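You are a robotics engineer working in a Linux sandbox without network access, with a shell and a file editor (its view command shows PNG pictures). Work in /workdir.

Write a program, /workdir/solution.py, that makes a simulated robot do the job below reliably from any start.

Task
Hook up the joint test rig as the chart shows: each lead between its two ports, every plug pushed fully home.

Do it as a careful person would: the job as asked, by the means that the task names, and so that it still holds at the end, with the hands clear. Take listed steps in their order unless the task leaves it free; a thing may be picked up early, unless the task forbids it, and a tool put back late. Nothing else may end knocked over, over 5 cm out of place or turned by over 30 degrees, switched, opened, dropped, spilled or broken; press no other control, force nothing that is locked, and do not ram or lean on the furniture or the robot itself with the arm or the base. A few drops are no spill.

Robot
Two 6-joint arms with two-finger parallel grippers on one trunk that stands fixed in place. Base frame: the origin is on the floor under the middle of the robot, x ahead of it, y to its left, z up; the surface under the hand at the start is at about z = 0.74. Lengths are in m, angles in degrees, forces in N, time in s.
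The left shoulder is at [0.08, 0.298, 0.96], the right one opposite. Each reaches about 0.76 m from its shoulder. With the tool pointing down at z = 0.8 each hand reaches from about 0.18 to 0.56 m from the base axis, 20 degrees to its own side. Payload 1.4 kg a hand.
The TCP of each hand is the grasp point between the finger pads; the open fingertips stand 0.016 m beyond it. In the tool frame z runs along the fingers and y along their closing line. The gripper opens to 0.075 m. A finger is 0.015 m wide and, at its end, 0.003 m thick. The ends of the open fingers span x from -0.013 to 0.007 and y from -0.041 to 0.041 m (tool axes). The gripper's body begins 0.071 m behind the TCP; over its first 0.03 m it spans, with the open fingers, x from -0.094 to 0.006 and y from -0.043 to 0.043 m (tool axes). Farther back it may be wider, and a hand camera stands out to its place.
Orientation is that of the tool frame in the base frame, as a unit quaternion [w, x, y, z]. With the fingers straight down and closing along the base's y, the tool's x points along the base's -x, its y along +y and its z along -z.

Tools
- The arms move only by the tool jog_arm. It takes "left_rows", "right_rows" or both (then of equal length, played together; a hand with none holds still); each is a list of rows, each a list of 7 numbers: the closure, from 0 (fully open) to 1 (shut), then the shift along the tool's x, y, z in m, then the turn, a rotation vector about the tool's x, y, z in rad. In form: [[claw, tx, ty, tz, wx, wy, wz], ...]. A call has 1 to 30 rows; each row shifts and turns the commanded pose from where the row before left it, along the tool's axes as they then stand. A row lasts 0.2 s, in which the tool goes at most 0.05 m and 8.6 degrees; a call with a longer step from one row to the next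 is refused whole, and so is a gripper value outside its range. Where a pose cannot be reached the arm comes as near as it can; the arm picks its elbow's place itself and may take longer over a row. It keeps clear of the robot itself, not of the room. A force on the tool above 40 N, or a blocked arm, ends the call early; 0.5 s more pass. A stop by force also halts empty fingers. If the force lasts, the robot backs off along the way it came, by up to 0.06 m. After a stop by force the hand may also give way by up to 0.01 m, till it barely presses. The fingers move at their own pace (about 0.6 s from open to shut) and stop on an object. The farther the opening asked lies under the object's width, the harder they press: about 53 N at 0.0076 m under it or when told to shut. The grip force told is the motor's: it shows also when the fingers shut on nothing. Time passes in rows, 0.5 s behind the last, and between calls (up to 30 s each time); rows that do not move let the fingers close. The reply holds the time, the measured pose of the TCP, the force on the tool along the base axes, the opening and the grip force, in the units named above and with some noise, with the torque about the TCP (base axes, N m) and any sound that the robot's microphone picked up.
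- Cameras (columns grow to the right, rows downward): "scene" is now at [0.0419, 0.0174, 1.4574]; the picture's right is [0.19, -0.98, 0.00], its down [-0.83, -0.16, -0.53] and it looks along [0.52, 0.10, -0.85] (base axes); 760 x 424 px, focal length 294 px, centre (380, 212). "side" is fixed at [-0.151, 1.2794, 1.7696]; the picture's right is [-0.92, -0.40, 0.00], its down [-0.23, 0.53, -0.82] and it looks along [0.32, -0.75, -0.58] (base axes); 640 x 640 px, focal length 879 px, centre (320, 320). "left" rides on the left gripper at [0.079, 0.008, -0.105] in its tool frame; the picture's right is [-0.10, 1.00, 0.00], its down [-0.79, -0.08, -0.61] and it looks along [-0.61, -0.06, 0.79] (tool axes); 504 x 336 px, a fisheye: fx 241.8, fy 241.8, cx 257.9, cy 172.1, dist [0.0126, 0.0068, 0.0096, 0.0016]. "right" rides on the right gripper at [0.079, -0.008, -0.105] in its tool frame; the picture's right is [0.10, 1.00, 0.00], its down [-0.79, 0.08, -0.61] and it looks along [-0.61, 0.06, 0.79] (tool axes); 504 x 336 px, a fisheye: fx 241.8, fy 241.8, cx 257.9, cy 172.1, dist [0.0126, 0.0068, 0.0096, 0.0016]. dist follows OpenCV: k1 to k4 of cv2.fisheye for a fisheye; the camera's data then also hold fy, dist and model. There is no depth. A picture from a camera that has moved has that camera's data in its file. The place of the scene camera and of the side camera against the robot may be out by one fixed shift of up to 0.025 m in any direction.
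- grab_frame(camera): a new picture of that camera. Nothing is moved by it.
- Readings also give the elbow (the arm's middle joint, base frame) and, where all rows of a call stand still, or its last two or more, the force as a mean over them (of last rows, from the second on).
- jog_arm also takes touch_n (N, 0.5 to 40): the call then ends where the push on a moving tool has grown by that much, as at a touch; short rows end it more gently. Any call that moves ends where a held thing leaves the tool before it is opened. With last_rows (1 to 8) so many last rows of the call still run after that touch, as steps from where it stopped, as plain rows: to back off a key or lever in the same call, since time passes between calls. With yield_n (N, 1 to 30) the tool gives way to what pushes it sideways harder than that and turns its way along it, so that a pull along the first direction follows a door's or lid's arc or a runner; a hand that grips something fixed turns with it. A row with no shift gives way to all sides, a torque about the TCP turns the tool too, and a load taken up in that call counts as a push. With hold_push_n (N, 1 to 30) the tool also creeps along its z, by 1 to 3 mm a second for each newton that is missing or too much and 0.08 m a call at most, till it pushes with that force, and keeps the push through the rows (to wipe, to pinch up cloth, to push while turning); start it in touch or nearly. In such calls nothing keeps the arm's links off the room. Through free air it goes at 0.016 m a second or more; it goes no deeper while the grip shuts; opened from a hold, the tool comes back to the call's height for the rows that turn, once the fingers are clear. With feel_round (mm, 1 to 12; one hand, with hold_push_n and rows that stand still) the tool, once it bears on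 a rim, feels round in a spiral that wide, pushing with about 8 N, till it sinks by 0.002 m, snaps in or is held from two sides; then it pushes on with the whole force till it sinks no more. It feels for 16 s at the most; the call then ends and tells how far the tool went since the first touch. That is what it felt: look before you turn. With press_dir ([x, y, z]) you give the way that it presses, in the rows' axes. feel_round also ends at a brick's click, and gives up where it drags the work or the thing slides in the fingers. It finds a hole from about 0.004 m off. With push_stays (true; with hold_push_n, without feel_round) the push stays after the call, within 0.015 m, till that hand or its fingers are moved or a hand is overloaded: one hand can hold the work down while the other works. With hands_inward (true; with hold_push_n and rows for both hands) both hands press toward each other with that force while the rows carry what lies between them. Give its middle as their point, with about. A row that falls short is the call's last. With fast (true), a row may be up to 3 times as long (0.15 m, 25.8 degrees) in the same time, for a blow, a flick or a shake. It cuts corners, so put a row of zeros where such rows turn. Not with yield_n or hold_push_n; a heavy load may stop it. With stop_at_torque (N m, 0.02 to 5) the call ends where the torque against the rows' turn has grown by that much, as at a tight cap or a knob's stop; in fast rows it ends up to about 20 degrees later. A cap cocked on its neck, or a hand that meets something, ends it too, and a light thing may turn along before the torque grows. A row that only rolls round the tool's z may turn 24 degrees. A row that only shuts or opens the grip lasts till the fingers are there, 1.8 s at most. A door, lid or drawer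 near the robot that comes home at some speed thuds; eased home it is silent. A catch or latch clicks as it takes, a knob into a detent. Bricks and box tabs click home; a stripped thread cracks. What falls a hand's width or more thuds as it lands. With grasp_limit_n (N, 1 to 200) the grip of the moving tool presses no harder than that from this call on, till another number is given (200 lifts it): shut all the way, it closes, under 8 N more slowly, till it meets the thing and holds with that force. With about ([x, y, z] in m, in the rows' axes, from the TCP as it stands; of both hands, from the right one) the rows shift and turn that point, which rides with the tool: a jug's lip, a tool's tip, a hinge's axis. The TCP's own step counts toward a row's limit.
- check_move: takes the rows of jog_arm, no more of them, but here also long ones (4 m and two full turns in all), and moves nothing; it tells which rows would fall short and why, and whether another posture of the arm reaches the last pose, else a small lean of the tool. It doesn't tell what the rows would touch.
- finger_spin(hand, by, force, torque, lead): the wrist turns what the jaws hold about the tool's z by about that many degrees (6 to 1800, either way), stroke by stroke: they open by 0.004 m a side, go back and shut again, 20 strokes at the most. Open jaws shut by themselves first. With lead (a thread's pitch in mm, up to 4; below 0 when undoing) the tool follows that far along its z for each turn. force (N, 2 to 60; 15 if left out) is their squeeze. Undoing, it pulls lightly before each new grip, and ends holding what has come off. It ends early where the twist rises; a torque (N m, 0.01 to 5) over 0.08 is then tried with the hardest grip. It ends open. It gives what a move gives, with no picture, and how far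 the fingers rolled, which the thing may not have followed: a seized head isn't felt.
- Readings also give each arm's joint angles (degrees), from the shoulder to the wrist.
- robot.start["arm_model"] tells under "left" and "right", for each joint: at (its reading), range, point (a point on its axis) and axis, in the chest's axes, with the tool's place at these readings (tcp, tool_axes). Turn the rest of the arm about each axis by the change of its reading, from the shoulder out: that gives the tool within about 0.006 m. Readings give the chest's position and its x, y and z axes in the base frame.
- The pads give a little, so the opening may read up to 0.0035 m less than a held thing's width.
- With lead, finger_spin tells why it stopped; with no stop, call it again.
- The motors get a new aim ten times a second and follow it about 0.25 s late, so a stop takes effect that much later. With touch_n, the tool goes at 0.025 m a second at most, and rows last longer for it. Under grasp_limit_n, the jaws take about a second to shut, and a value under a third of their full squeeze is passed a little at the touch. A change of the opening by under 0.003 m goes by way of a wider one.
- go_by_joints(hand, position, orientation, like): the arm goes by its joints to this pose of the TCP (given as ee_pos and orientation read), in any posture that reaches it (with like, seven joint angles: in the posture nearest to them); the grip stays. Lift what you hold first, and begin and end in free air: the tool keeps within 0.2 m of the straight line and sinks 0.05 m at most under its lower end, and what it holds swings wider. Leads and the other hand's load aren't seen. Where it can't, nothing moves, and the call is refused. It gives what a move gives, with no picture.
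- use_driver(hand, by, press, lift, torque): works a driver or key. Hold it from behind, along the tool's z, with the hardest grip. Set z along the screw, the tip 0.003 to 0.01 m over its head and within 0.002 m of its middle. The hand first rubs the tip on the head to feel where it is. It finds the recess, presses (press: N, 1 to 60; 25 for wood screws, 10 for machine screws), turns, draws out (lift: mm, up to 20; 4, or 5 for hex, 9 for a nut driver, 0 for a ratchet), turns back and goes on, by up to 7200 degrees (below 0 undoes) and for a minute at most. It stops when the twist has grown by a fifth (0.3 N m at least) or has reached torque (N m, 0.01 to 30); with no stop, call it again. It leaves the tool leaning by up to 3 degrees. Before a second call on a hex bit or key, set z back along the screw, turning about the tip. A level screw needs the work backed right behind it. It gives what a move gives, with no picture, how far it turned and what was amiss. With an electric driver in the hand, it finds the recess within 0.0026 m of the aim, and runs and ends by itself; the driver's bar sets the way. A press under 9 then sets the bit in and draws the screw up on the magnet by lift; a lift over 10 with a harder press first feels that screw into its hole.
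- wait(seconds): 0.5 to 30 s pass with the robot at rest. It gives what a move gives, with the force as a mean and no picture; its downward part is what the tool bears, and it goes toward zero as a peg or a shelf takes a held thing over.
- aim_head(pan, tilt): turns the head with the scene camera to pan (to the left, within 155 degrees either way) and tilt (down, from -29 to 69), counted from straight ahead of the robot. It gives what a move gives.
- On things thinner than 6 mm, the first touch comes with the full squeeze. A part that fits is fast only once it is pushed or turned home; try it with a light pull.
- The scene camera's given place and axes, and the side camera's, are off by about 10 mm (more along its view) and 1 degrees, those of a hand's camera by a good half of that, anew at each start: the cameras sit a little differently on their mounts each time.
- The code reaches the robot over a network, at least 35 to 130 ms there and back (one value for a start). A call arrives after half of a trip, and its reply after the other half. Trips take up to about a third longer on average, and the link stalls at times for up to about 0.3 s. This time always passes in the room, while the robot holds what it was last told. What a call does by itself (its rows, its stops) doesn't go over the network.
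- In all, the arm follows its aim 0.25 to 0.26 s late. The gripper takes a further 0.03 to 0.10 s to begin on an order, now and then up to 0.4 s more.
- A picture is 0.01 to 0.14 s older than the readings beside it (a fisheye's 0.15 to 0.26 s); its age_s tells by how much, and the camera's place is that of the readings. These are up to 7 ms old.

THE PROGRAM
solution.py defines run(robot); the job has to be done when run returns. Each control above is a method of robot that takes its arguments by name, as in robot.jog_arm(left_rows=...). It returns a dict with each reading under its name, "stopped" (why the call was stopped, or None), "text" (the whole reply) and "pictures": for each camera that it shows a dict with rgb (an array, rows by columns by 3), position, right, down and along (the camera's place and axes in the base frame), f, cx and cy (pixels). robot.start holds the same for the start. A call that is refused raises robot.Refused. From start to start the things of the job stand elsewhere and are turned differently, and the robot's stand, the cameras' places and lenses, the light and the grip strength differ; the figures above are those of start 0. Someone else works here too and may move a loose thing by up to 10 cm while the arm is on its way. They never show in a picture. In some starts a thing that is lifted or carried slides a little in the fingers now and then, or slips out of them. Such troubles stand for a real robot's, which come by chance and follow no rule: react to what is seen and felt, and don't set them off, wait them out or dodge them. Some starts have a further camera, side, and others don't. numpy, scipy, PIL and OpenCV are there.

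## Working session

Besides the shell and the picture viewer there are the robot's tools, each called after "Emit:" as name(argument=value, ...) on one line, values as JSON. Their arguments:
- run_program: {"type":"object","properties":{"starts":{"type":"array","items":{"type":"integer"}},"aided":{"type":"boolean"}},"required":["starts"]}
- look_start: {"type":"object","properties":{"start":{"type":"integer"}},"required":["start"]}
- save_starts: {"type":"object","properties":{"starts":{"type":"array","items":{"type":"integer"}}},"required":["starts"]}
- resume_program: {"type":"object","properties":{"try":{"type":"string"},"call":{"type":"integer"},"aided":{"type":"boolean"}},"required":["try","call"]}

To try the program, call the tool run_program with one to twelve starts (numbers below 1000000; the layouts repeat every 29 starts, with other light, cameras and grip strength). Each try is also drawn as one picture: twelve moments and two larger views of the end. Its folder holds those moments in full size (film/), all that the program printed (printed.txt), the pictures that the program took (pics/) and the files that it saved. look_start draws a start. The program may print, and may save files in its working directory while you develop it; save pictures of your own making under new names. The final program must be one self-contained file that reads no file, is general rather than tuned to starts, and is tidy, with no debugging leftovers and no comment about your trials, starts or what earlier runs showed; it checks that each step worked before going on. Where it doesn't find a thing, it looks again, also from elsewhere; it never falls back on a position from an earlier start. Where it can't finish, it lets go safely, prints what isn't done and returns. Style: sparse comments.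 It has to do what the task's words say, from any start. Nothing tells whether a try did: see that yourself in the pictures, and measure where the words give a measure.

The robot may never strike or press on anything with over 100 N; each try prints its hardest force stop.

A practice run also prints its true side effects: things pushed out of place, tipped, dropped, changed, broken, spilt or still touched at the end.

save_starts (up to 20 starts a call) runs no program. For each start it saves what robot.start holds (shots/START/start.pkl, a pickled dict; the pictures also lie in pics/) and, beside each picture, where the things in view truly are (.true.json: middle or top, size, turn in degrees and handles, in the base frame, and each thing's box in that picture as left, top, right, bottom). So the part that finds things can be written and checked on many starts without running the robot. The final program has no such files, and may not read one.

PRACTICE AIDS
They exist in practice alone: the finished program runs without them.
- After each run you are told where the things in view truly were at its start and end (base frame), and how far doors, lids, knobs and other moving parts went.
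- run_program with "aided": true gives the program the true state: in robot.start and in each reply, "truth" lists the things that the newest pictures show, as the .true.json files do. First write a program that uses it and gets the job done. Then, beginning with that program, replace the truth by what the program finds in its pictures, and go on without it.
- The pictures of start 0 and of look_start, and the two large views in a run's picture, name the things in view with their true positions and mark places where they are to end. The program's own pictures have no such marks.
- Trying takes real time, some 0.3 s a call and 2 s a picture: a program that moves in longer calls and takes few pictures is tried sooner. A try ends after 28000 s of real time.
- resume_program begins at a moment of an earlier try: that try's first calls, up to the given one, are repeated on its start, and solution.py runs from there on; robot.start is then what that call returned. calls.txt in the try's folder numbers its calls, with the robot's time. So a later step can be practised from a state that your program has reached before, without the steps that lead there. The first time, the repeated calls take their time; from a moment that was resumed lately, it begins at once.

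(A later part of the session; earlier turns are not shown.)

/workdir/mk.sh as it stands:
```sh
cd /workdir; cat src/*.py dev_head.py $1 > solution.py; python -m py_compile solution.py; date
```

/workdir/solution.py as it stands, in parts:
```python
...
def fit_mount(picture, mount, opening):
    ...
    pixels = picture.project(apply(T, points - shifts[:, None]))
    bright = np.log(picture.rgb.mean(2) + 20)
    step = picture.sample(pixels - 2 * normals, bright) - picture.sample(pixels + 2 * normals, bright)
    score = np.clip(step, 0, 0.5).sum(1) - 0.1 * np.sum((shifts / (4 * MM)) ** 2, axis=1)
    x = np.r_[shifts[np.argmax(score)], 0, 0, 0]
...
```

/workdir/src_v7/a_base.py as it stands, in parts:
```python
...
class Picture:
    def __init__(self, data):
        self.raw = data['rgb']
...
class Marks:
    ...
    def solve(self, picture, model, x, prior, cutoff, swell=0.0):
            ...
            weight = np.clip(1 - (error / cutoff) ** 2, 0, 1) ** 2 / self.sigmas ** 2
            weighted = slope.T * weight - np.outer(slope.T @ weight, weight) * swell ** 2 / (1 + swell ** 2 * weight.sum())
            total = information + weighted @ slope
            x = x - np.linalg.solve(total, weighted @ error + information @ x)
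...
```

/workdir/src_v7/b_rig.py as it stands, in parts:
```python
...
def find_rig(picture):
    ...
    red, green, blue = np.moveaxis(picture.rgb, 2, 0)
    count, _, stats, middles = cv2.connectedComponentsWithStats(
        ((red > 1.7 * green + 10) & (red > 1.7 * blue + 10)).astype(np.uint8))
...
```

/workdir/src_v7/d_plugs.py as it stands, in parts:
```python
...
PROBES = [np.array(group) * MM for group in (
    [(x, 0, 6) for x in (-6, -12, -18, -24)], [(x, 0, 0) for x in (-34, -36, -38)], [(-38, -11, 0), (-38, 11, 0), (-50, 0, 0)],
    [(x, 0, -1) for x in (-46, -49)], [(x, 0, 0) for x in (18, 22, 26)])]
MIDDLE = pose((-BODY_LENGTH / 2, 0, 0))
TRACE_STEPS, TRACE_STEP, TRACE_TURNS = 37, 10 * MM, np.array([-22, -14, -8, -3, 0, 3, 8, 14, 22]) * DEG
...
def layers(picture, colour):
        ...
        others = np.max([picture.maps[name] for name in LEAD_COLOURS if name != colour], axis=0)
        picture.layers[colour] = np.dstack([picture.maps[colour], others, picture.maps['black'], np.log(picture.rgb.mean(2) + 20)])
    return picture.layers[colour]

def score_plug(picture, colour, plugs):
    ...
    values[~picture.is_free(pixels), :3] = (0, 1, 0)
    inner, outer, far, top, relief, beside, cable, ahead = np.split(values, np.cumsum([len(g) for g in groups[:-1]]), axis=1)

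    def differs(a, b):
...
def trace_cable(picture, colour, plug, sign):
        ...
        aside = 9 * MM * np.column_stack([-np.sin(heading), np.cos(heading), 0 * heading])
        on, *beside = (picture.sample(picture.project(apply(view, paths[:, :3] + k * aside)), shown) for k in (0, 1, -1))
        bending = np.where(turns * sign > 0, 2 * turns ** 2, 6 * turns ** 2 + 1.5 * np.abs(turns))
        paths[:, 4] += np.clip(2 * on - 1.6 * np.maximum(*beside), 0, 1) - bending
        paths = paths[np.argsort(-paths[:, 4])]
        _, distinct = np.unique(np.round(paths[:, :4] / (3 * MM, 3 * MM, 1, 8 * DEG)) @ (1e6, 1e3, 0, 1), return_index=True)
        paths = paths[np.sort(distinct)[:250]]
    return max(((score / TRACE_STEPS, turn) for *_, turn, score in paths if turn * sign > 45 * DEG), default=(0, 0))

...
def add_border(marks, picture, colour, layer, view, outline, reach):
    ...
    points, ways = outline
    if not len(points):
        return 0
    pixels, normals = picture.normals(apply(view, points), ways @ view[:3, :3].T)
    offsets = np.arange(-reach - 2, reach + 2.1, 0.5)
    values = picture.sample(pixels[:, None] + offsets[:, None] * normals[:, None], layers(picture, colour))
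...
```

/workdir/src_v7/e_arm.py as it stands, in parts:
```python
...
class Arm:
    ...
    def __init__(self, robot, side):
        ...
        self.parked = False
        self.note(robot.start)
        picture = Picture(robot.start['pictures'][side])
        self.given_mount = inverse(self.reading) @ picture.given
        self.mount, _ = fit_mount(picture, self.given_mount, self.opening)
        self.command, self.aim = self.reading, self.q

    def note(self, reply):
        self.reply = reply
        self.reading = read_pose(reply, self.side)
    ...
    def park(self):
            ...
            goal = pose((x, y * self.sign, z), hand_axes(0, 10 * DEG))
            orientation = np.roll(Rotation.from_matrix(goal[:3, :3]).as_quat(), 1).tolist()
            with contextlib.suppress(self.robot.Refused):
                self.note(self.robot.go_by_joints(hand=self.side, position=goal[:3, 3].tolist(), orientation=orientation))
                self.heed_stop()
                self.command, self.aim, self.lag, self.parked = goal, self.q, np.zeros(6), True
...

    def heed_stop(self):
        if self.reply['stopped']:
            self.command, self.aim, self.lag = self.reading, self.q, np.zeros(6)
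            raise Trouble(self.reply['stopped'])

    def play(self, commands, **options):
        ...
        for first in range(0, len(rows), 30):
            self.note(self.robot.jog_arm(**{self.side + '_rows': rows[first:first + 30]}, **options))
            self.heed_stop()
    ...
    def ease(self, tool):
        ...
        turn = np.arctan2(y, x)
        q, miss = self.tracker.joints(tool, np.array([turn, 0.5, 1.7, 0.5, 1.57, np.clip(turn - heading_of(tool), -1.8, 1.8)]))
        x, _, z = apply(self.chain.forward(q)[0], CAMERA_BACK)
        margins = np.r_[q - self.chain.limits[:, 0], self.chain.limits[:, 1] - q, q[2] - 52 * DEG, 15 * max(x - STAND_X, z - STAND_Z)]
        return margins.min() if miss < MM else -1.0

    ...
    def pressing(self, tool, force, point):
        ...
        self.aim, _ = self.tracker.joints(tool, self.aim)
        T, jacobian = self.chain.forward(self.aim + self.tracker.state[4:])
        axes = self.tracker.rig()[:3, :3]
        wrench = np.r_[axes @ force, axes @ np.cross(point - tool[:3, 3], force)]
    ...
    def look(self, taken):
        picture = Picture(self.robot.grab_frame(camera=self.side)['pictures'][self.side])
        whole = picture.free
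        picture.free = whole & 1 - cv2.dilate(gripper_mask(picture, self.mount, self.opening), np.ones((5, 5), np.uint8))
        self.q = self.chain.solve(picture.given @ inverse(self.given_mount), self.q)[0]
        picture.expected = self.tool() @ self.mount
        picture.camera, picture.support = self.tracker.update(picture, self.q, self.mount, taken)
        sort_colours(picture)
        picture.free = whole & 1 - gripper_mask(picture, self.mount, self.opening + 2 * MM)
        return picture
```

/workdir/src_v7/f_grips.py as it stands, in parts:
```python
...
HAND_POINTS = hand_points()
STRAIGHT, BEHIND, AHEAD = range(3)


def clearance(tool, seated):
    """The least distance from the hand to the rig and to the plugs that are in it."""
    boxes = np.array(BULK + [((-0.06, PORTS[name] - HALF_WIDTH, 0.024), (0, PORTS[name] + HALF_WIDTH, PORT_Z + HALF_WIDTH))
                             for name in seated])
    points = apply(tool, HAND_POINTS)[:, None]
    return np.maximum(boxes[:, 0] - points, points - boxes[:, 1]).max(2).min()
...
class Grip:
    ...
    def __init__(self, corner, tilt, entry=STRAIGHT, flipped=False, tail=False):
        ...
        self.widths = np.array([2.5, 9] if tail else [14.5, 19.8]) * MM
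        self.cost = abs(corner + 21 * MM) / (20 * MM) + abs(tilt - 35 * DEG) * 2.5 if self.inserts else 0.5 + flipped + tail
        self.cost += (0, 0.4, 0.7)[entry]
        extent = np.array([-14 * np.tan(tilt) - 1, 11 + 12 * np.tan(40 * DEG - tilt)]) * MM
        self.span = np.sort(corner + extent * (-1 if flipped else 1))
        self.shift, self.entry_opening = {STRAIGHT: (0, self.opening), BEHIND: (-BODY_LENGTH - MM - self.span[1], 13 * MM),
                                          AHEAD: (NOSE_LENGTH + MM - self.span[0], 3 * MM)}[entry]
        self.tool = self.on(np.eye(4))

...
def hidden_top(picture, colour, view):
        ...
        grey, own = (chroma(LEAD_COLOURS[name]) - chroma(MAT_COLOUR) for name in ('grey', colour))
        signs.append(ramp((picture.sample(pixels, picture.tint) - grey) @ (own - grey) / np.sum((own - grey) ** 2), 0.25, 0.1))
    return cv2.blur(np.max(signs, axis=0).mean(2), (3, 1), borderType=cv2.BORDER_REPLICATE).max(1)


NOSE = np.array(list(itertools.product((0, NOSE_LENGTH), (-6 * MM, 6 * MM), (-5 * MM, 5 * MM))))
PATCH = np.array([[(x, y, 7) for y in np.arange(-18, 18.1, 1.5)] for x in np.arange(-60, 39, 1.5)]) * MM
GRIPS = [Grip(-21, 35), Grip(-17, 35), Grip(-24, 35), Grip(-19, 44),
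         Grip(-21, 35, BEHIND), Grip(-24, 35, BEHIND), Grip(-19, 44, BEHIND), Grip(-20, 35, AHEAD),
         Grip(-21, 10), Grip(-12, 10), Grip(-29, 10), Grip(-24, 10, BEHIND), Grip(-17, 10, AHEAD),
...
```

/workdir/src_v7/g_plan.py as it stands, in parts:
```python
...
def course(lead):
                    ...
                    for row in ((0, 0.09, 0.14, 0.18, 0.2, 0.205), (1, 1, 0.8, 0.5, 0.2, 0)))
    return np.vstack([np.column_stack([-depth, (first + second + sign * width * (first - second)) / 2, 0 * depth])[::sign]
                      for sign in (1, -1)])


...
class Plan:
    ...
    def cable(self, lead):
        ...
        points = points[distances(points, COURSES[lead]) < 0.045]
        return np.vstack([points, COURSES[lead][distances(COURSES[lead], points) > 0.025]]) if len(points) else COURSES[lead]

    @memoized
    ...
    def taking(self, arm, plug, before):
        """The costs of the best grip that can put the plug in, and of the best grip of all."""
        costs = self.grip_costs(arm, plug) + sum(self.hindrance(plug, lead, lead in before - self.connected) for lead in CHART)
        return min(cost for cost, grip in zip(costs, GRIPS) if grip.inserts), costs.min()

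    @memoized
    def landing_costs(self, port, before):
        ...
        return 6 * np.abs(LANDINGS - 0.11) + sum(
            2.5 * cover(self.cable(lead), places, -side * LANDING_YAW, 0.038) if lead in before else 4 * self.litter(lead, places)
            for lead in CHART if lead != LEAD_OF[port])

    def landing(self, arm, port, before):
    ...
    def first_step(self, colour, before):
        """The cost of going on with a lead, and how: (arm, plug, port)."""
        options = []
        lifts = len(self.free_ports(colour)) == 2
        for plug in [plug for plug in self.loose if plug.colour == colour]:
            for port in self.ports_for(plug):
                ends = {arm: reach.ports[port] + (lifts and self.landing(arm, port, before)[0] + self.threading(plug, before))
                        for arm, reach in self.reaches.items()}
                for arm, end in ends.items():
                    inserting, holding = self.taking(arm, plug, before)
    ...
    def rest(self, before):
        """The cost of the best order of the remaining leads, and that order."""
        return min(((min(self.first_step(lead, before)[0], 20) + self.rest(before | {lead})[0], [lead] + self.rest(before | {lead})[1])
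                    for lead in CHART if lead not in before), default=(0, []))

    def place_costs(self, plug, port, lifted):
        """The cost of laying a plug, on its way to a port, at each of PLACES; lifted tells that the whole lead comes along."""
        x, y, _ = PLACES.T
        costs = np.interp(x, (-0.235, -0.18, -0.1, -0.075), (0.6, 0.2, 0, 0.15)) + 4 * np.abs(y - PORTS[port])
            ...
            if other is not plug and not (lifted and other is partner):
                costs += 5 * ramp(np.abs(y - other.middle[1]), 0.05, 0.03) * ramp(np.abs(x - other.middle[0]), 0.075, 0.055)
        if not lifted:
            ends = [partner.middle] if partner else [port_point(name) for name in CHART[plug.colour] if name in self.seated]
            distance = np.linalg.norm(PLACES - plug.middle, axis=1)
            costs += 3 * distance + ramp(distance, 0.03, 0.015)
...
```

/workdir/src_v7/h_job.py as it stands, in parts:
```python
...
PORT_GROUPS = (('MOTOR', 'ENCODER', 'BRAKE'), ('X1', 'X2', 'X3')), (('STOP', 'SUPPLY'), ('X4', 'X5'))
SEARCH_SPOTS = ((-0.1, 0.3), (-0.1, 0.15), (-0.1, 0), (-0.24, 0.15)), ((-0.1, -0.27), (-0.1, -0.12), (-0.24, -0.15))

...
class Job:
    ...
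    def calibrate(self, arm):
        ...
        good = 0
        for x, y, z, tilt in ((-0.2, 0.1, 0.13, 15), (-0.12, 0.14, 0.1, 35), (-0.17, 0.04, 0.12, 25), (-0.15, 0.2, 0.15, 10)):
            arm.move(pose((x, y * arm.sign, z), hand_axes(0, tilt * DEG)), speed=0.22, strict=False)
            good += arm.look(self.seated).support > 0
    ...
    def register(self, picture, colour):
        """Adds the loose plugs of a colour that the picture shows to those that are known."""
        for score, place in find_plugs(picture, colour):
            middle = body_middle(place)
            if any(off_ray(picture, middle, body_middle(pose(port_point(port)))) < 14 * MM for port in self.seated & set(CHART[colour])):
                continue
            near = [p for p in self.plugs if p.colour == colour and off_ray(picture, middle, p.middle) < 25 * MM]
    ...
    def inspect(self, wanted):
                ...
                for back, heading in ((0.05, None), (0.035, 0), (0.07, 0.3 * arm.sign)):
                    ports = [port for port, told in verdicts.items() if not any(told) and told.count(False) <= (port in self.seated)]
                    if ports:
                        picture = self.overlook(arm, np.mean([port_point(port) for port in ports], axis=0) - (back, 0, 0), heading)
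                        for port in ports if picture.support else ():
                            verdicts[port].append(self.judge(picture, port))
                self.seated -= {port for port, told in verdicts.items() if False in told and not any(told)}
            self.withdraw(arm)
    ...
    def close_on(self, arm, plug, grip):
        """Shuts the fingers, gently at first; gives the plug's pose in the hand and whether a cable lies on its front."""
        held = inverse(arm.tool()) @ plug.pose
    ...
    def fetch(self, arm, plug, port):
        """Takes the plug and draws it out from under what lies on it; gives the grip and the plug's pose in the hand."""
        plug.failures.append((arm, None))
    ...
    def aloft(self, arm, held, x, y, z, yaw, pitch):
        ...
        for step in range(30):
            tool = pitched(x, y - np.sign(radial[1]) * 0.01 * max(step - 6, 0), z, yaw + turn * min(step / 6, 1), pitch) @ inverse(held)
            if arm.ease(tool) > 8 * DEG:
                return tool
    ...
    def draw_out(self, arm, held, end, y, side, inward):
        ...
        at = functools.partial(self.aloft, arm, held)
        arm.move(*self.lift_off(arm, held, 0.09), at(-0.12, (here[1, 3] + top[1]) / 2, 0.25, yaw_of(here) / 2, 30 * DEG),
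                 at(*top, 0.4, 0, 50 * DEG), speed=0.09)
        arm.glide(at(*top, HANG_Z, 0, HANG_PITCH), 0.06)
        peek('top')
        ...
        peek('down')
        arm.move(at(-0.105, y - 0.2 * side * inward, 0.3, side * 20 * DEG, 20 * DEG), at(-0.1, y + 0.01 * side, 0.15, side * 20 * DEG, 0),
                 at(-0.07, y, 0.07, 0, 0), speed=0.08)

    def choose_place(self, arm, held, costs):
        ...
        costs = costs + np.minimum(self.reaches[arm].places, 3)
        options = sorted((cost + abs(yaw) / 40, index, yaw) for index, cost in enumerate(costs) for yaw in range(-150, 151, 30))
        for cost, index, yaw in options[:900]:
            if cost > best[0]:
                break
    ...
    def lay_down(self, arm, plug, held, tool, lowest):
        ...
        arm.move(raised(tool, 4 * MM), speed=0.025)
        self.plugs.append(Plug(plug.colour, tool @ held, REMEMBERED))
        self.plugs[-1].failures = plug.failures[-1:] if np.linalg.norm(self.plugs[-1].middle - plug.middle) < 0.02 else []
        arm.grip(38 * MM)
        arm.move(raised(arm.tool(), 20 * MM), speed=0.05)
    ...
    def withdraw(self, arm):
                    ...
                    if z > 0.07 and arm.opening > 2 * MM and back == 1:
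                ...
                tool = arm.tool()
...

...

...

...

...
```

```bash
cd /workdir && cat > tidy1.py <<'EOF'
from edit import sub
sub('src/a_base.py', [
("""            weighted = slope.T * weight - np.outer(slope.T @ weight, weight) * swell ** 2 / (1 + swell ** 2 * weight.sum())
""", """            shared = np.outer(slope.T @ weight, weight) * swell ** 2 / (1 + swell ** 2 * weight.sum())
            weighted = slope.T * weight - shared
""")])
sub('src/d_plugs.py', [
("""    [(x, 0, 6) for x in (-6, -12, -18, -24)], [(x, 0, 0) for x in (-34, -36, -38)], [(-38, -11, 0), (-38, 11, 0), (-50, 0, 0)],
    [(x, 0, -1) for x in (-46, -49)], [(x, 0, 0) for x in (18, 22, 26)])]
""", """    [(x, 0, 6) for x in (-6, -12, -18, -24)], [(x, 0, 0) for x in (-34, -36, -38)],
    [(-38, -11, 0), (-38, 11, 0), (-50, 0, 0)], [(x, 0, -1) for x in (-46, -49)], [(x, 0, 0) for x in (18, 22, 26)])]
"""),
("""        picture.layers[colour] = np.dstack([picture.maps[colour], others, picture.maps['black'], np.log(picture.rgb.mean(2) + 20)])
""", """        bright = np.log(picture.rgb.mean(2) + 20)
        picture.layers[colour] = np.dstack([picture.maps[colour], others, picture.maps['black'], bright])
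"""),
("""    inner, outer, far, top, relief, beside, cable, ahead = np.split(values, np.cumsum([len(g) for g in groups[:-1]]), axis=1)
""", """    ends = np.cumsum([len(group) for group in groups[:-1]])
    inner, outer, far, top, relief, beside, cable, ahead = np.split(values, ends, axis=1)
"""),
("""        on, *beside = (picture.sample(picture.project(apply(view, paths[:, :3] + k * aside)), shown) for k in (0, 1, -1))
""", """        on, *beside = (picture.sample(picture.project(apply(view, paths[:, :3] + k * aside)), shown)
                       for k in (0, 1, -1))
"""),
("""        _, distinct = np.unique(np.round(paths[:, :4] / (3 * MM, 3 * MM, 1, 8 * DEG)) @ (1e6, 1e3, 0, 1), return_index=True)
        paths = paths[np.sort(distinct)[:250]]
""", """        cells = np.round(paths[:, :4] / (3 * MM, 3 * MM, 1, 8 * DEG)) @ (1e6, 1e3, 0, 1)
        paths = paths[np.sort(np.unique(cells, return_index=True)[1])[:250]]
"""),
])
sub('src/e_arm.py', [
("        self.note(robot.start)\n", "        self.read(robot.start)\n"),
("    def note(self, reply):\n", "    def read(self, reply):\n"),
("""            orientation = np.roll(Rotation.from_matrix(goal[:3, :3]).as_quat(), 1).tolist()
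            with contextlib.suppress(self.robot.Refused):
                self.note(self.robot.go_by_joints(hand=self.side, position=goal[:3, 3].tolist(), orientation=orientation))
""", """            position, orientation = goal[:3, 3].tolist(), np.roll(Rotation.from_matrix(goal[:3, :3]).as_quat(), 1).tolist()
            with contextlib.suppress(self.robot.Refused):
                self.read(self.robot.go_by_joints(hand=self.side, position=position, orientation=orientation))
""".replace("""            position, orientation = goal[:3, 3].tolist(), np.roll(""", """            position = goal[:3, 3].tolist()
            orientation = np.roll(""")),
("            self.note(self.robot.jog_arm(", "            self.read(self.robot.jog_arm("),
("""        q, miss = self.tracker.joints(tool, np.array([turn, 0.5, 1.7, 0.5, 1.57, np.clip(turn - heading_of(tool), -1.8, 1.8)]))
""", """        guess = np.array([turn, 0.5, 1.7, 0.5, 1.57, np.clip(turn - heading_of(tool), -1.8, 1.8)])
        q, miss = self.tracker.joints(tool, guess)
"""),
("""        margins = np.r_[q - self.chain.limits[:, 0], self.chain.limits[:, 1] - q, q[2] - 52 * DEG, 15 * max(x - STAND_X, z - STAND_Z)]
""", """        lowest, highest = self.chain.limits.T
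        margins = np.r_[q - lowest, highest - q, q[2] - 52 * DEG, 15 * max(x - STAND_X, z - STAND_Z)]
"""),
("""        whole = picture.free
        picture.free = whole & 1 - cv2.dilate(gripper_mask(picture, self.mount, self.opening), np.ones((5, 5), np.uint8))
""", """        whole = picture.free
        fingers = cv2.dilate(gripper_mask(picture, self.mount, self.opening), np.ones((5, 5), np.uint8))
        picture.free = whole & (1 - fingers)
"""),
("        picture.free = whole & 1 - gripper_mask(picture, self.mount, self.opening + 2 * MM)\n",
 "        picture.free = whole & (1 - gripper_mask(picture, self.mount, self.opening + 2 * MM))\n"),
])
sub('src/f_grips.py', [
("""    boxes = np.array(BULK + [((-0.06, PORTS[name] - HALF_WIDTH, 0.024), (0, PORTS[name] + HALF_WIDTH, PORT_Z + HALF_WIDTH))
                             for name in seated])
""", """    plugs = [((-0.06, PORTS[name] - HALF_WIDTH, 0.024), (0, PORTS[name] + HALF_WIDTH, PORT_Z + HALF_WIDTH))
             for name in seated]
    boxes = np.array(BULK + plugs)
"""),
("""        self.cost = abs(corner + 21 * MM) / (20 * MM) + abs(tilt - 35 * DEG) * 2.5 if self.inserts else 0.5 + flipped + tail
        self.cost += (0, 0.4, 0.7)[entry]
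""", """        awkward = abs(corner + 21 * MM) / (20 * MM) + abs(tilt - 35 * DEG) * 2.5
        self.cost = (awkward if self.inserts else 0.5 + flipped + tail) + (0, 0.4, 0.7)[entry]
"""),
("""        self.shift, self.entry_opening = {STRAIGHT: (0, self.opening), BEHIND: (-BODY_LENGTH - MM - self.span[1], 13 * MM),
""", """        self.shift, self.entry_opening = {STRAIGHT: (0, self.opening),
                                          BEHIND: (-BODY_LENGTH - MM - self.span[1], 13 * MM),
"""),
("""        signs.append(ramp((picture.sample(pixels, picture.tint) - grey) @ (own - grey) / np.sum((own - grey) ** 2), 0.25, 0.1))
""", """        share = (picture.sample(pixels, picture.tint) - grey) @ (own - grey) / np.sum((own - grey) ** 2)
        signs.append(ramp(share, 0.25, 0.1))
"""),
("""NOSE = np.array(list(itertools.product((0, NOSE_LENGTH), (-6 * MM, 6 * MM), (-5 * MM, 5 * MM))))
PATCH = np.array([[(x, y, 7) for y in np.arange(-18, 18.1, 1.5)] for x in np.arange(-60, 39, 1.5)]) * MM
GRIPS = [""", "GRIPS = ["),
("""STRAIGHT, BEHIND, AHEAD = range(3)
""", """NOSE = np.array(list(itertools.product((0, NOSE_LENGTH), (-6 * MM, 6 * MM), (-5 * MM, 5 * MM))))
PATCH = np.array([[(x, y, 7) for y in np.arange(-18, 18.1, 1.5)] for x in np.arange(-60, 39, 1.5)]) * MM
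STRAIGHT, BEHIND, AHEAD = range(3)
"""),
])
sub('src/g_plan.py', [
("""    return np.vstack([np.column_stack([-depth, (first + second + sign * width * (first - second)) / 2, 0 * depth])[::sign]
                      for sign in (1, -1)])
""", """    there, back = (np.column_stack([-depth, (first + second + sign * width * (first - second)) / 2, 0 * depth])
                   for sign in (1, -1))
    return np.vstack([there, back[::-1]])
"""),
("""        return np.vstack([points, COURSES[lead][distances(COURSES[lead], points) > 0.025]]) if len(points) else COURSES[lead]
""", """        if not len(points):
            return COURSES[lead]
        return np.vstack([points, COURSES[lead][distances(COURSES[lead], points) > 0.025]])
"""),
("""        costs = self.grip_costs(arm, plug) + sum(self.hindrance(plug, lead, lead in before - self.connected) for lead in CHART)
""", """        costs = self.grip_costs(arm, plug) + sum(self.hindrance(plug, lead, lead in before - self.connected)
                                                 for lead in CHART)
"""),
("""            2.5 * cover(self.cable(lead), places, -side * LANDING_YAW, 0.038) if lead in before else 4 * self.litter(lead, places)
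            for lead in CHART if lead != LEAD_OF[port])
""", """            2.5 * cover(self.cable(lead), places, -side * LANDING_YAW, 0.038) if lead in before
            else 4 * self.litter(lead, places) for lead in CHART if lead != LEAD_OF[port])
"""),
("""                ends = {arm: reach.ports[port] + (lifts and self.landing(arm, port, before)[0] + self.threading(plug, before))
                        for arm, reach in self.reaches.items()}
""", """                ends = {arm: reach.ports[port] for arm, reach in self.reaches.items()}
                for arm in ends if lifts else ():
                    ends[arm] += self.landing(arm, port, before)[0] + self.threading(plug, before)
"""),
("""        return min(((min(self.first_step(lead, before)[0], 20) + self.rest(before | {lead})[0], [lead] + self.rest(before | {lead})[1])
                    for lead in CHART if lead not in before), default=(0, []))
""", """        options = []
        for lead in CHART:
            if lead not in before:
                cost, order = self.rest(before | {lead})
                options.append((min(self.first_step(lead, before)[0], 20) + cost, [lead] + order))
        return min(options, default=(0, []))
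"""),
('''        """The cost of laying a plug, on its way to a port, at each of PLACES; lifted tells that the whole lead comes along."""
''', '''        """The cost of laying a plug, on its way to a port, at each of PLACES; if lifted, its whole lead comes along."""
'''),
("""                costs += 5 * ramp(np.abs(y - other.middle[1]), 0.05, 0.03) * ramp(np.abs(x - other.middle[0]), 0.075, 0.055)
""", """                along, across, _ = np.abs(PLACES - other.middle).T
                costs += 5 * ramp(across, 0.05, 0.03) * ramp(along, 0.075, 0.055)
"""),
("""            ends = [partner.middle] if partner else [port_point(name) for name in CHART[plug.colour] if name in self.seated]
""", """            sockets = [port_point(name) for name in CHART[plug.colour] if name in self.seated]
            ends = [partner.middle] if partner else sockets
"""),
])
sub('src/h_job.py', [
("""SEARCH_SPOTS = (""", """RIG_VIEWS = (-0.2, 0.1, 0.13, 15), (-0.12, 0.14, 0.1, 35), (-0.17, 0.04, 0.12, 25), (-0.15, 0.2, 0.15, 10)
SEARCH_SPOTS = ("""),
("        for x, y, z, tilt in ((-0.2, 0.1, 0.13, 15), (-0.12, 0.14, 0.1, 35), (-0.17, 0.04, 0.12, 25), (-0.15, 0.2, 0.15, 10)):\n",
 "        for x, y, z, tilt in RIG_VIEWS:\n"),
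("""        for score, place in find_plugs(picture, colour):
            middle = body_middle(place)
            if any(off_ray(picture, middle, body_middle(pose(port_point(port)))) < 14 * MM for port in self.seated & set(CHART[colour])):
""", """        seated = [body_middle(pose(port_point(port))) for port in CHART[colour] if port in self.seated]
        for score, place in find_plugs(picture, colour):
            middle = body_middle(place)
            if any(off_ray(picture, middle, other) < 14 * MM for other in seated):
"""),
("""                    ports = [port for port, told in verdicts.items() if not any(told) and told.count(False) <= (port in self.seated)]
                    if ports:
                        picture = self.overlook(arm, np.mean([port_point(port) for port in ports], axis=0) - (back, 0, 0), heading)
""", """                    ports = [port for port, told in verdicts.items()
                             if not any(told) and told.count(False) < (2 if port in self.seated else 1)]
                    if ports:
                        middle = np.mean([port_point(port) for port in ports], axis=0)
                        picture = self.overlook(arm, middle - (back, 0, 0), heading)
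"""),
('''"""Shuts the fingers, gently at first; gives the plug's pose in the hand and whether a cable lies on its front."""''',
 '''"""Shuts the fingers, gently at first; gives the plug's pose in the hand and whether a cable lies on it."""'''),
('''"""Takes the plug and draws it out from under what lies on it; gives the grip and the plug's pose in the hand."""''',
 '''"""Takes the plug and draws it out from under what lies on it; gives the grip and its pose in the hand."""'''),
("""            tool = pitched(x, y - np.sign(radial[1]) * 0.01 * max(step - 6, 0), z, yaw + turn * min(step / 6, 1), pitch) @ inverse(held)
""", """            shift = np.sign(radial[1]) * 0.01 * max(step - 6, 0)
            tool = pitched(x, y - shift, z, yaw + turn * min(step / 6, 1), pitch) @ inverse(held)
"""),
("""        arm.move(*self.lift_off(arm, held, 0.09), at(-0.12, (here[1, 3] + top[1]) / 2, 0.25, yaw_of(here) / 2, 30 * DEG),
""", """        arm.move(*self.lift_off(arm, held, 0.09),
                 at(-0.12, (here[1, 3] + top[1]) / 2, 0.25, yaw_of(here) / 2, 30 * DEG),
"""),
("""        arm.move(at(-0.105, y - 0.2 * side * inward, 0.3, side * 20 * DEG, 20 * DEG), at(-0.1, y + 0.01 * side, 0.15, side * 20 * DEG, 0),
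""", """        arm.move(at(-0.105, y - 0.2 * side * inward, 0.3, side * 20 * DEG, 20 * DEG),
                 at(-0.1, y + 0.01 * side, 0.15, side * 20 * DEG, 0),
"""),
("""        options = sorted((cost + abs(yaw) / 40, index, yaw) for index, cost in enumerate(costs) for yaw in range(-150, 151, 30))
""", """        options = sorted((cost + abs(yaw) / 40, index, yaw)
                         for index, cost in enumerate(costs) for yaw in range(-150, 151, 30))
"""),
("""        self.plugs.append(Plug(plug.colour, tool @ held, REMEMBERED))
        self.plugs[-1].failures = plug.failures[-1:] if np.linalg.norm(self.plugs[-1].middle - plug.middle) < 0.02 else []
""", """        laid = Plug(plug.colour, tool @ held, REMEMBERED)
        if np.linalg.norm(laid.middle - plug.middle) < 0.02:
            laid.failures = plug.failures[-1:]
        self.plugs.append(laid)
"""),
("""                        arm.move(pose((min(x, -0.1), y, 0.04), hand_axes(heading_of(arm.tool()), 20 * DEG)), speed=0.08, strict=False)
""", """                        low = pose((min(x, -0.1), y, 0.04), hand_axes(heading_of(arm.tool()), 20 * DEG))
                        arm.move(low, speed=0.08, strict=False)
"""),
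("""        return 20 * DEG < tilt_of(tool) < 51 * DEG and tool[1, 1] > 0 and clearance(tool, self.seated) > -MM and arm.ease(tool) > DEG
""", """        return (20 * DEG < tilt_of(tool) < 51 * DEG and tool[1, 1] > 0
                and clearance(tool, self.seated) > -MM and arm.ease(tool) > DEG)
"""),
("""                held = pose(-np.clip(depth + NOSE_LENGTH - 0.3 * MM, -2 * MM, 2 * MM) * unit(held[:3, 3] - arm.mount[:3, 3])) @ held
""", """                # The nose met the face, which corrects the plug's distance from the camera.
                error = np.clip(depth + NOSE_LENGTH - 0.3 * MM, -2 * MM, 2 * MM)
                held = pose(-error * unit(held[:3, 3] - arm.mount[:3, 3])) @ held
"""),
("""        for most in (15, 22, 30):
            arm.play(self.push(arm, held, port_point(port) - (10 * MM, 0, 0), -np.r_[np.linspace(0, most, 8), [most] * 3]))
            log('  pull', most, fmt(arm.tool() @ held))
""", """        for pull in (15, 22, 30):
            forces = -np.r_[np.linspace(0, pull, 8), [pull] * 3]
            arm.play(self.push(arm, held, port_point(port) - (10 * MM, 0, 0), forces))
            log('  pull', pull, fmt(arm.tool() @ held))
"""),
('''"""Puts the held plug into its port, or else its whole lead within the other hand's reach; False if it does neither."""''',
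 '''"""Puts the held plug into its port, or else its whole lead within the other hand's reach; False if neither."""'''),
('''"""The step that pulls a lead's one seated plug to lift the lead anew, if it lies looped or resists; else None."""''',
 '''"""The step that pulls a lead's one seated plug and lifts it anew, if it lies looped or resists; else None."""'''),
])
EOF
python tidy1.py && awk 'length($0)>120 {print FILENAME":"FNR": "$0}' src/*.py
cat > mkfinal.py <<'EOF'
import ast, glob, re, collections
s = ''.join(open(p).read() for p in sorted(glob.glob('src/*.py')))
for a, b in [
    ("log('TROUBLE withdrawing', trouble)", "print('Setback:', trouble)"),
    ("log('  giving up:', trouble)", "print('Setback:', trouble)"),
    ("log('TROUBLE', str(trouble)[:70])", "print('Setback:', trouble)"),
    ("log(arm.side, plug.colour, port, fmt(plug.pose))", "print(f'Taking the {plug.colour} lead to {port} with the {arm.side} hand.')")]:
    assert s.count(a) == 1, a
    s = s.replace(a, b)
s = re.sub(r'(?m)^ *(log|note|peek)\(.*\n', '', s)
open('solution.py', 'w').write(s)
tree = ast.parse(s)
loads = collections.Counter(n.id for n in ast.walk(tree) if isinstance(n, ast.Name) and isinstance(n.ctx, ast.Load))
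attrs = collections.Counter(n.attr for n in ast.walk(tree) if isinstance(n, ast.Attribute) and isinstance(n.ctx, ast.Load))
for n in ast.walk(tree):
    if isinstance(n, (ast.FunctionDef, ast.ClassDef)) and not loads[n.name] and not attrs[n.name] and n.name not in ('run', '__init__'): print('unused def', n.name)
    if isinstance(n, ast.Attribute) and isinstance(n.ctx, ast.Store) and not attrs[n.attr]: print('unused attr', n.attr)
    if isinstance(n, ast.FunctionDef):
        used = {m.id for m in ast.walk(n) if isinstance(m, ast.Name) and isinstance(m.ctx, ast.Load)}
        for m in ast.walk(n):
            if isinstance(m, ast.Name) and isinstance(m.ctx, ast.Store) and m.id not in used and m.id != '_': print('unused local', n.name, m.id)
        for a in n.args.args:
            if a.arg not in used and a.arg != 'self': print('unused arg', n.name, a.arg)
for n in tree.body:
    if isinstance(n, ast.Assign):
        for m in ast.walk(n.targets[0]):
            if isinstance(m, ast.Name) and not loads[m.id]: print('unused global', m.id)
import builtins, symtable
defined = set(dir(builtins)) | {x.get_name() for x in symtable.symtable(s, 's', 'exec').get_symbols() if x.is_assigned() or x.is_imported() or x.is_namespace()}
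def walk(t):
    for x in t.get_symbols():
        if x.is_global() and x.is_referenced() and x.get_name() not in defined: print('undefined', t.get_name(), x.get_name())
    for c in t.get_children(): walk(c)
walk(symtable.symtable(s, 's', 'exec'))
print(len(s.splitlines()), 'lines; longest', max(map(len, s.splitlines())))
EOF
python mkfinal.py && python -c "import solution" && grep -n "print\|#" solution.py
```

```text
src/h_job.py:134:         note('survey', scene, loose=[(p.colour, p.pose) for p in loose], scores=' '.join(f'{p.colour[:3]}{p.score:.2f}' for p in loose if p.score < 0.7))
unused local find_rig count
unused local pressing T
1998 lines; longest 120
15:# ---------------------------------------------------------------- geometry
92:# ---------------------------------------------------------------- pictures
212:# ---------------------------------------------------------------- the rig
213:# Rig frame: origin at the foot of the drive's face, x into the rig, y to the left, z up.
224:# Units as (middle y, width, depth, height, colour).
230:# What the hands keep clear of, as boxes (lowest corner, highest corner): units, motor, fins, button, chart.
397:# ---------------------------------------------------------------- the fingers, as the hand camera sees them
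457:# ---------------------------------------------------------------- plugs and cables
458:# Plug frame: origin in the middle of the body's front face, x along the nose, z up.
467:# Points on the body's top, on the strain relief, round it, on the cable and ahead of the nose.
503:    # Where orange or yellow blends into the mat it passes through grey.
557:    # On a ground of the plug's own tint, a step in brightness has to do as its border.
564:    # The metal nose is grey too, and so are the stripes on the mat.
637:    # A row for each path: the x, y and z of its end, its turn so far and its score.
740:# ---------------------------------------------------------------- an arm
748:# The back of the hand camera has to stay ahead of the robot's stand or above it.
1022:# ---------------------------------------------------------------- ways to hold a plug
1133:# ---------------------------------------------------------------- the plan
1134:# The leads go in one by one. Each is lifted clear of the others by one plug and laid down again on the way
1135:# to the port. Its left plug goes into its left port, so that the cable keeps its bend and takes no twist.
1360:# ---------------------------------------------------------------- the job
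1416:    # ------------------------------------------------------------ looking
1604:    # ------------------------------------------------------------ handling
1774:                print('Setback:', trouble)
1846:                # The nose met the face, which corrects the plug's distance from the camera.
1910:            print('Setback:', trouble)
1955:        print(f'Taking the {plug.colour} lead to {port} with the {arm.side} hand.')
1982:                print('Setback:', trouble)
1992:        print('Stopped:', trouble)
1998:    print('Not done: ' + ', '.join(missing) if missing else 'All ten plugs are home.')
```

```bash
cd /workdir && cat > tidy2.py <<'EOF'
from edit import sub
sub('src/b_rig.py', [("    count, _, stats, middles = cv2.connectedComponentsWithStats(", "    _, _, stats, middles = cv2.connectedComponentsWithStats(")])
sub('src/e_arm.py', [
("        T, jacobian = self.chain.forward(self.aim + self.tracker.state[4:])\n", "        _, jacobian = self.chain.forward(self.aim + self.tracker.state[4:])\n"),
("""    def heed_stop(self):
        if self.reply['stopped']:
            self.command, self.aim, self.lag = self.reading, self.q, np.zeros(6)
            raise Trouble(self.reply['stopped'])
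""", """    def halt(self, reason):
        self.command, self.aim, self.lag = self.reading, self.q, np.zeros(6)
        raise Trouble(reason)

    def heed_stop(self):
        if self.reply['stopped']:
            self.halt(self.reply['stopped'])
"""),
("""            self.read(self.robot.jog_arm(**{self.side + '_rows': rows[first:first + 30]}, **options))
            self.heed_stop()
""", """            try:
                self.read(self.robot.jog_arm(**{self.side + '_rows': rows[first:first + 30]}, **options))
            except self.robot.Refused as refusal:
                self.halt(str(refusal))
            self.heed_stop()
"""),
("""            self.command, self.aim = self.reading, self.q
            raise Trouble('the arm fell short')
""", """            self.halt('the arm fell short')
"""),
])
sub('src/h_job.py', [
("""            except Trouble as trouble:
                log('TROUBLE', str(trouble)[:70])
""", """            except (Trouble, np.linalg.LinAlgError) as trouble:
                log('TROUBLE', str(trouble)[:70])
"""),
("""    except Trouble as trouble:
        print('Stopped:', trouble)
    finally:
        for arm in job.arms:
            if arm.tracker:
                job.withdraw(arm)
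""", """    except Exception as error:
        print('Stopped:', error)
    for arm in job.arms:
        if arm.tracker:
            job.withdraw(arm)
"""),
])
EOF
python tidy2.py && python mkfinal.py && python -c "import solution" && tail -40 solution.py && cp solution.py final_v8.py && md5sum solution.py
```

```text
2002 lines; longest 120
        if port in self.seated:
            self.attempts[plug.colour] = 0
        return True

    def missing(self):
        return [port for port in PORTS if port not in self.seated or port in self.unsure]

    def work(self):
        """Goes on till all plugs have been seen to be home, or till fresh looks bring no way forward."""
        self.locate_rig()
        stalls = 0
        for _ in range(MOST_STEPS):
            try:
                everything = not self.missing() or any('pop' in arm.sounds for arm in self.arms)
                self.inspect(self.suspects | self.seated if everything else self.suspects - self.seated)
                if everything and not self.missing():
                    return
                if not self.step():
                    stalls += 1
                    if stalls > MOST_STALLS:
                        return
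                    self.inspect(PORTS)
                    self.plugs, self.searched, self.attempts = [], False, dict.fromkeys(CHART, 0)
            except (Trouble, np.linalg.LinAlgError) as trouble:
                print('Setback:', trouble)
            for arm in self.arms:
                self.withdraw(arm)


def run(robot):
    job = Job(robot)
    try:
        job.work()
    except Exception as error:
        print('Stopped:', error)
    for arm in job.arms:
        if arm.tracker:
            job.withdraw(arm)
    missing = [f'{LEAD_OF[port]} lead at {port}' for port in job.missing()]
    print('Not done: ' + ', '.join(missing) if missing else 'All ten plugs are home.')
2b80a6563060332958176c5b02bca53e  solution.py
```

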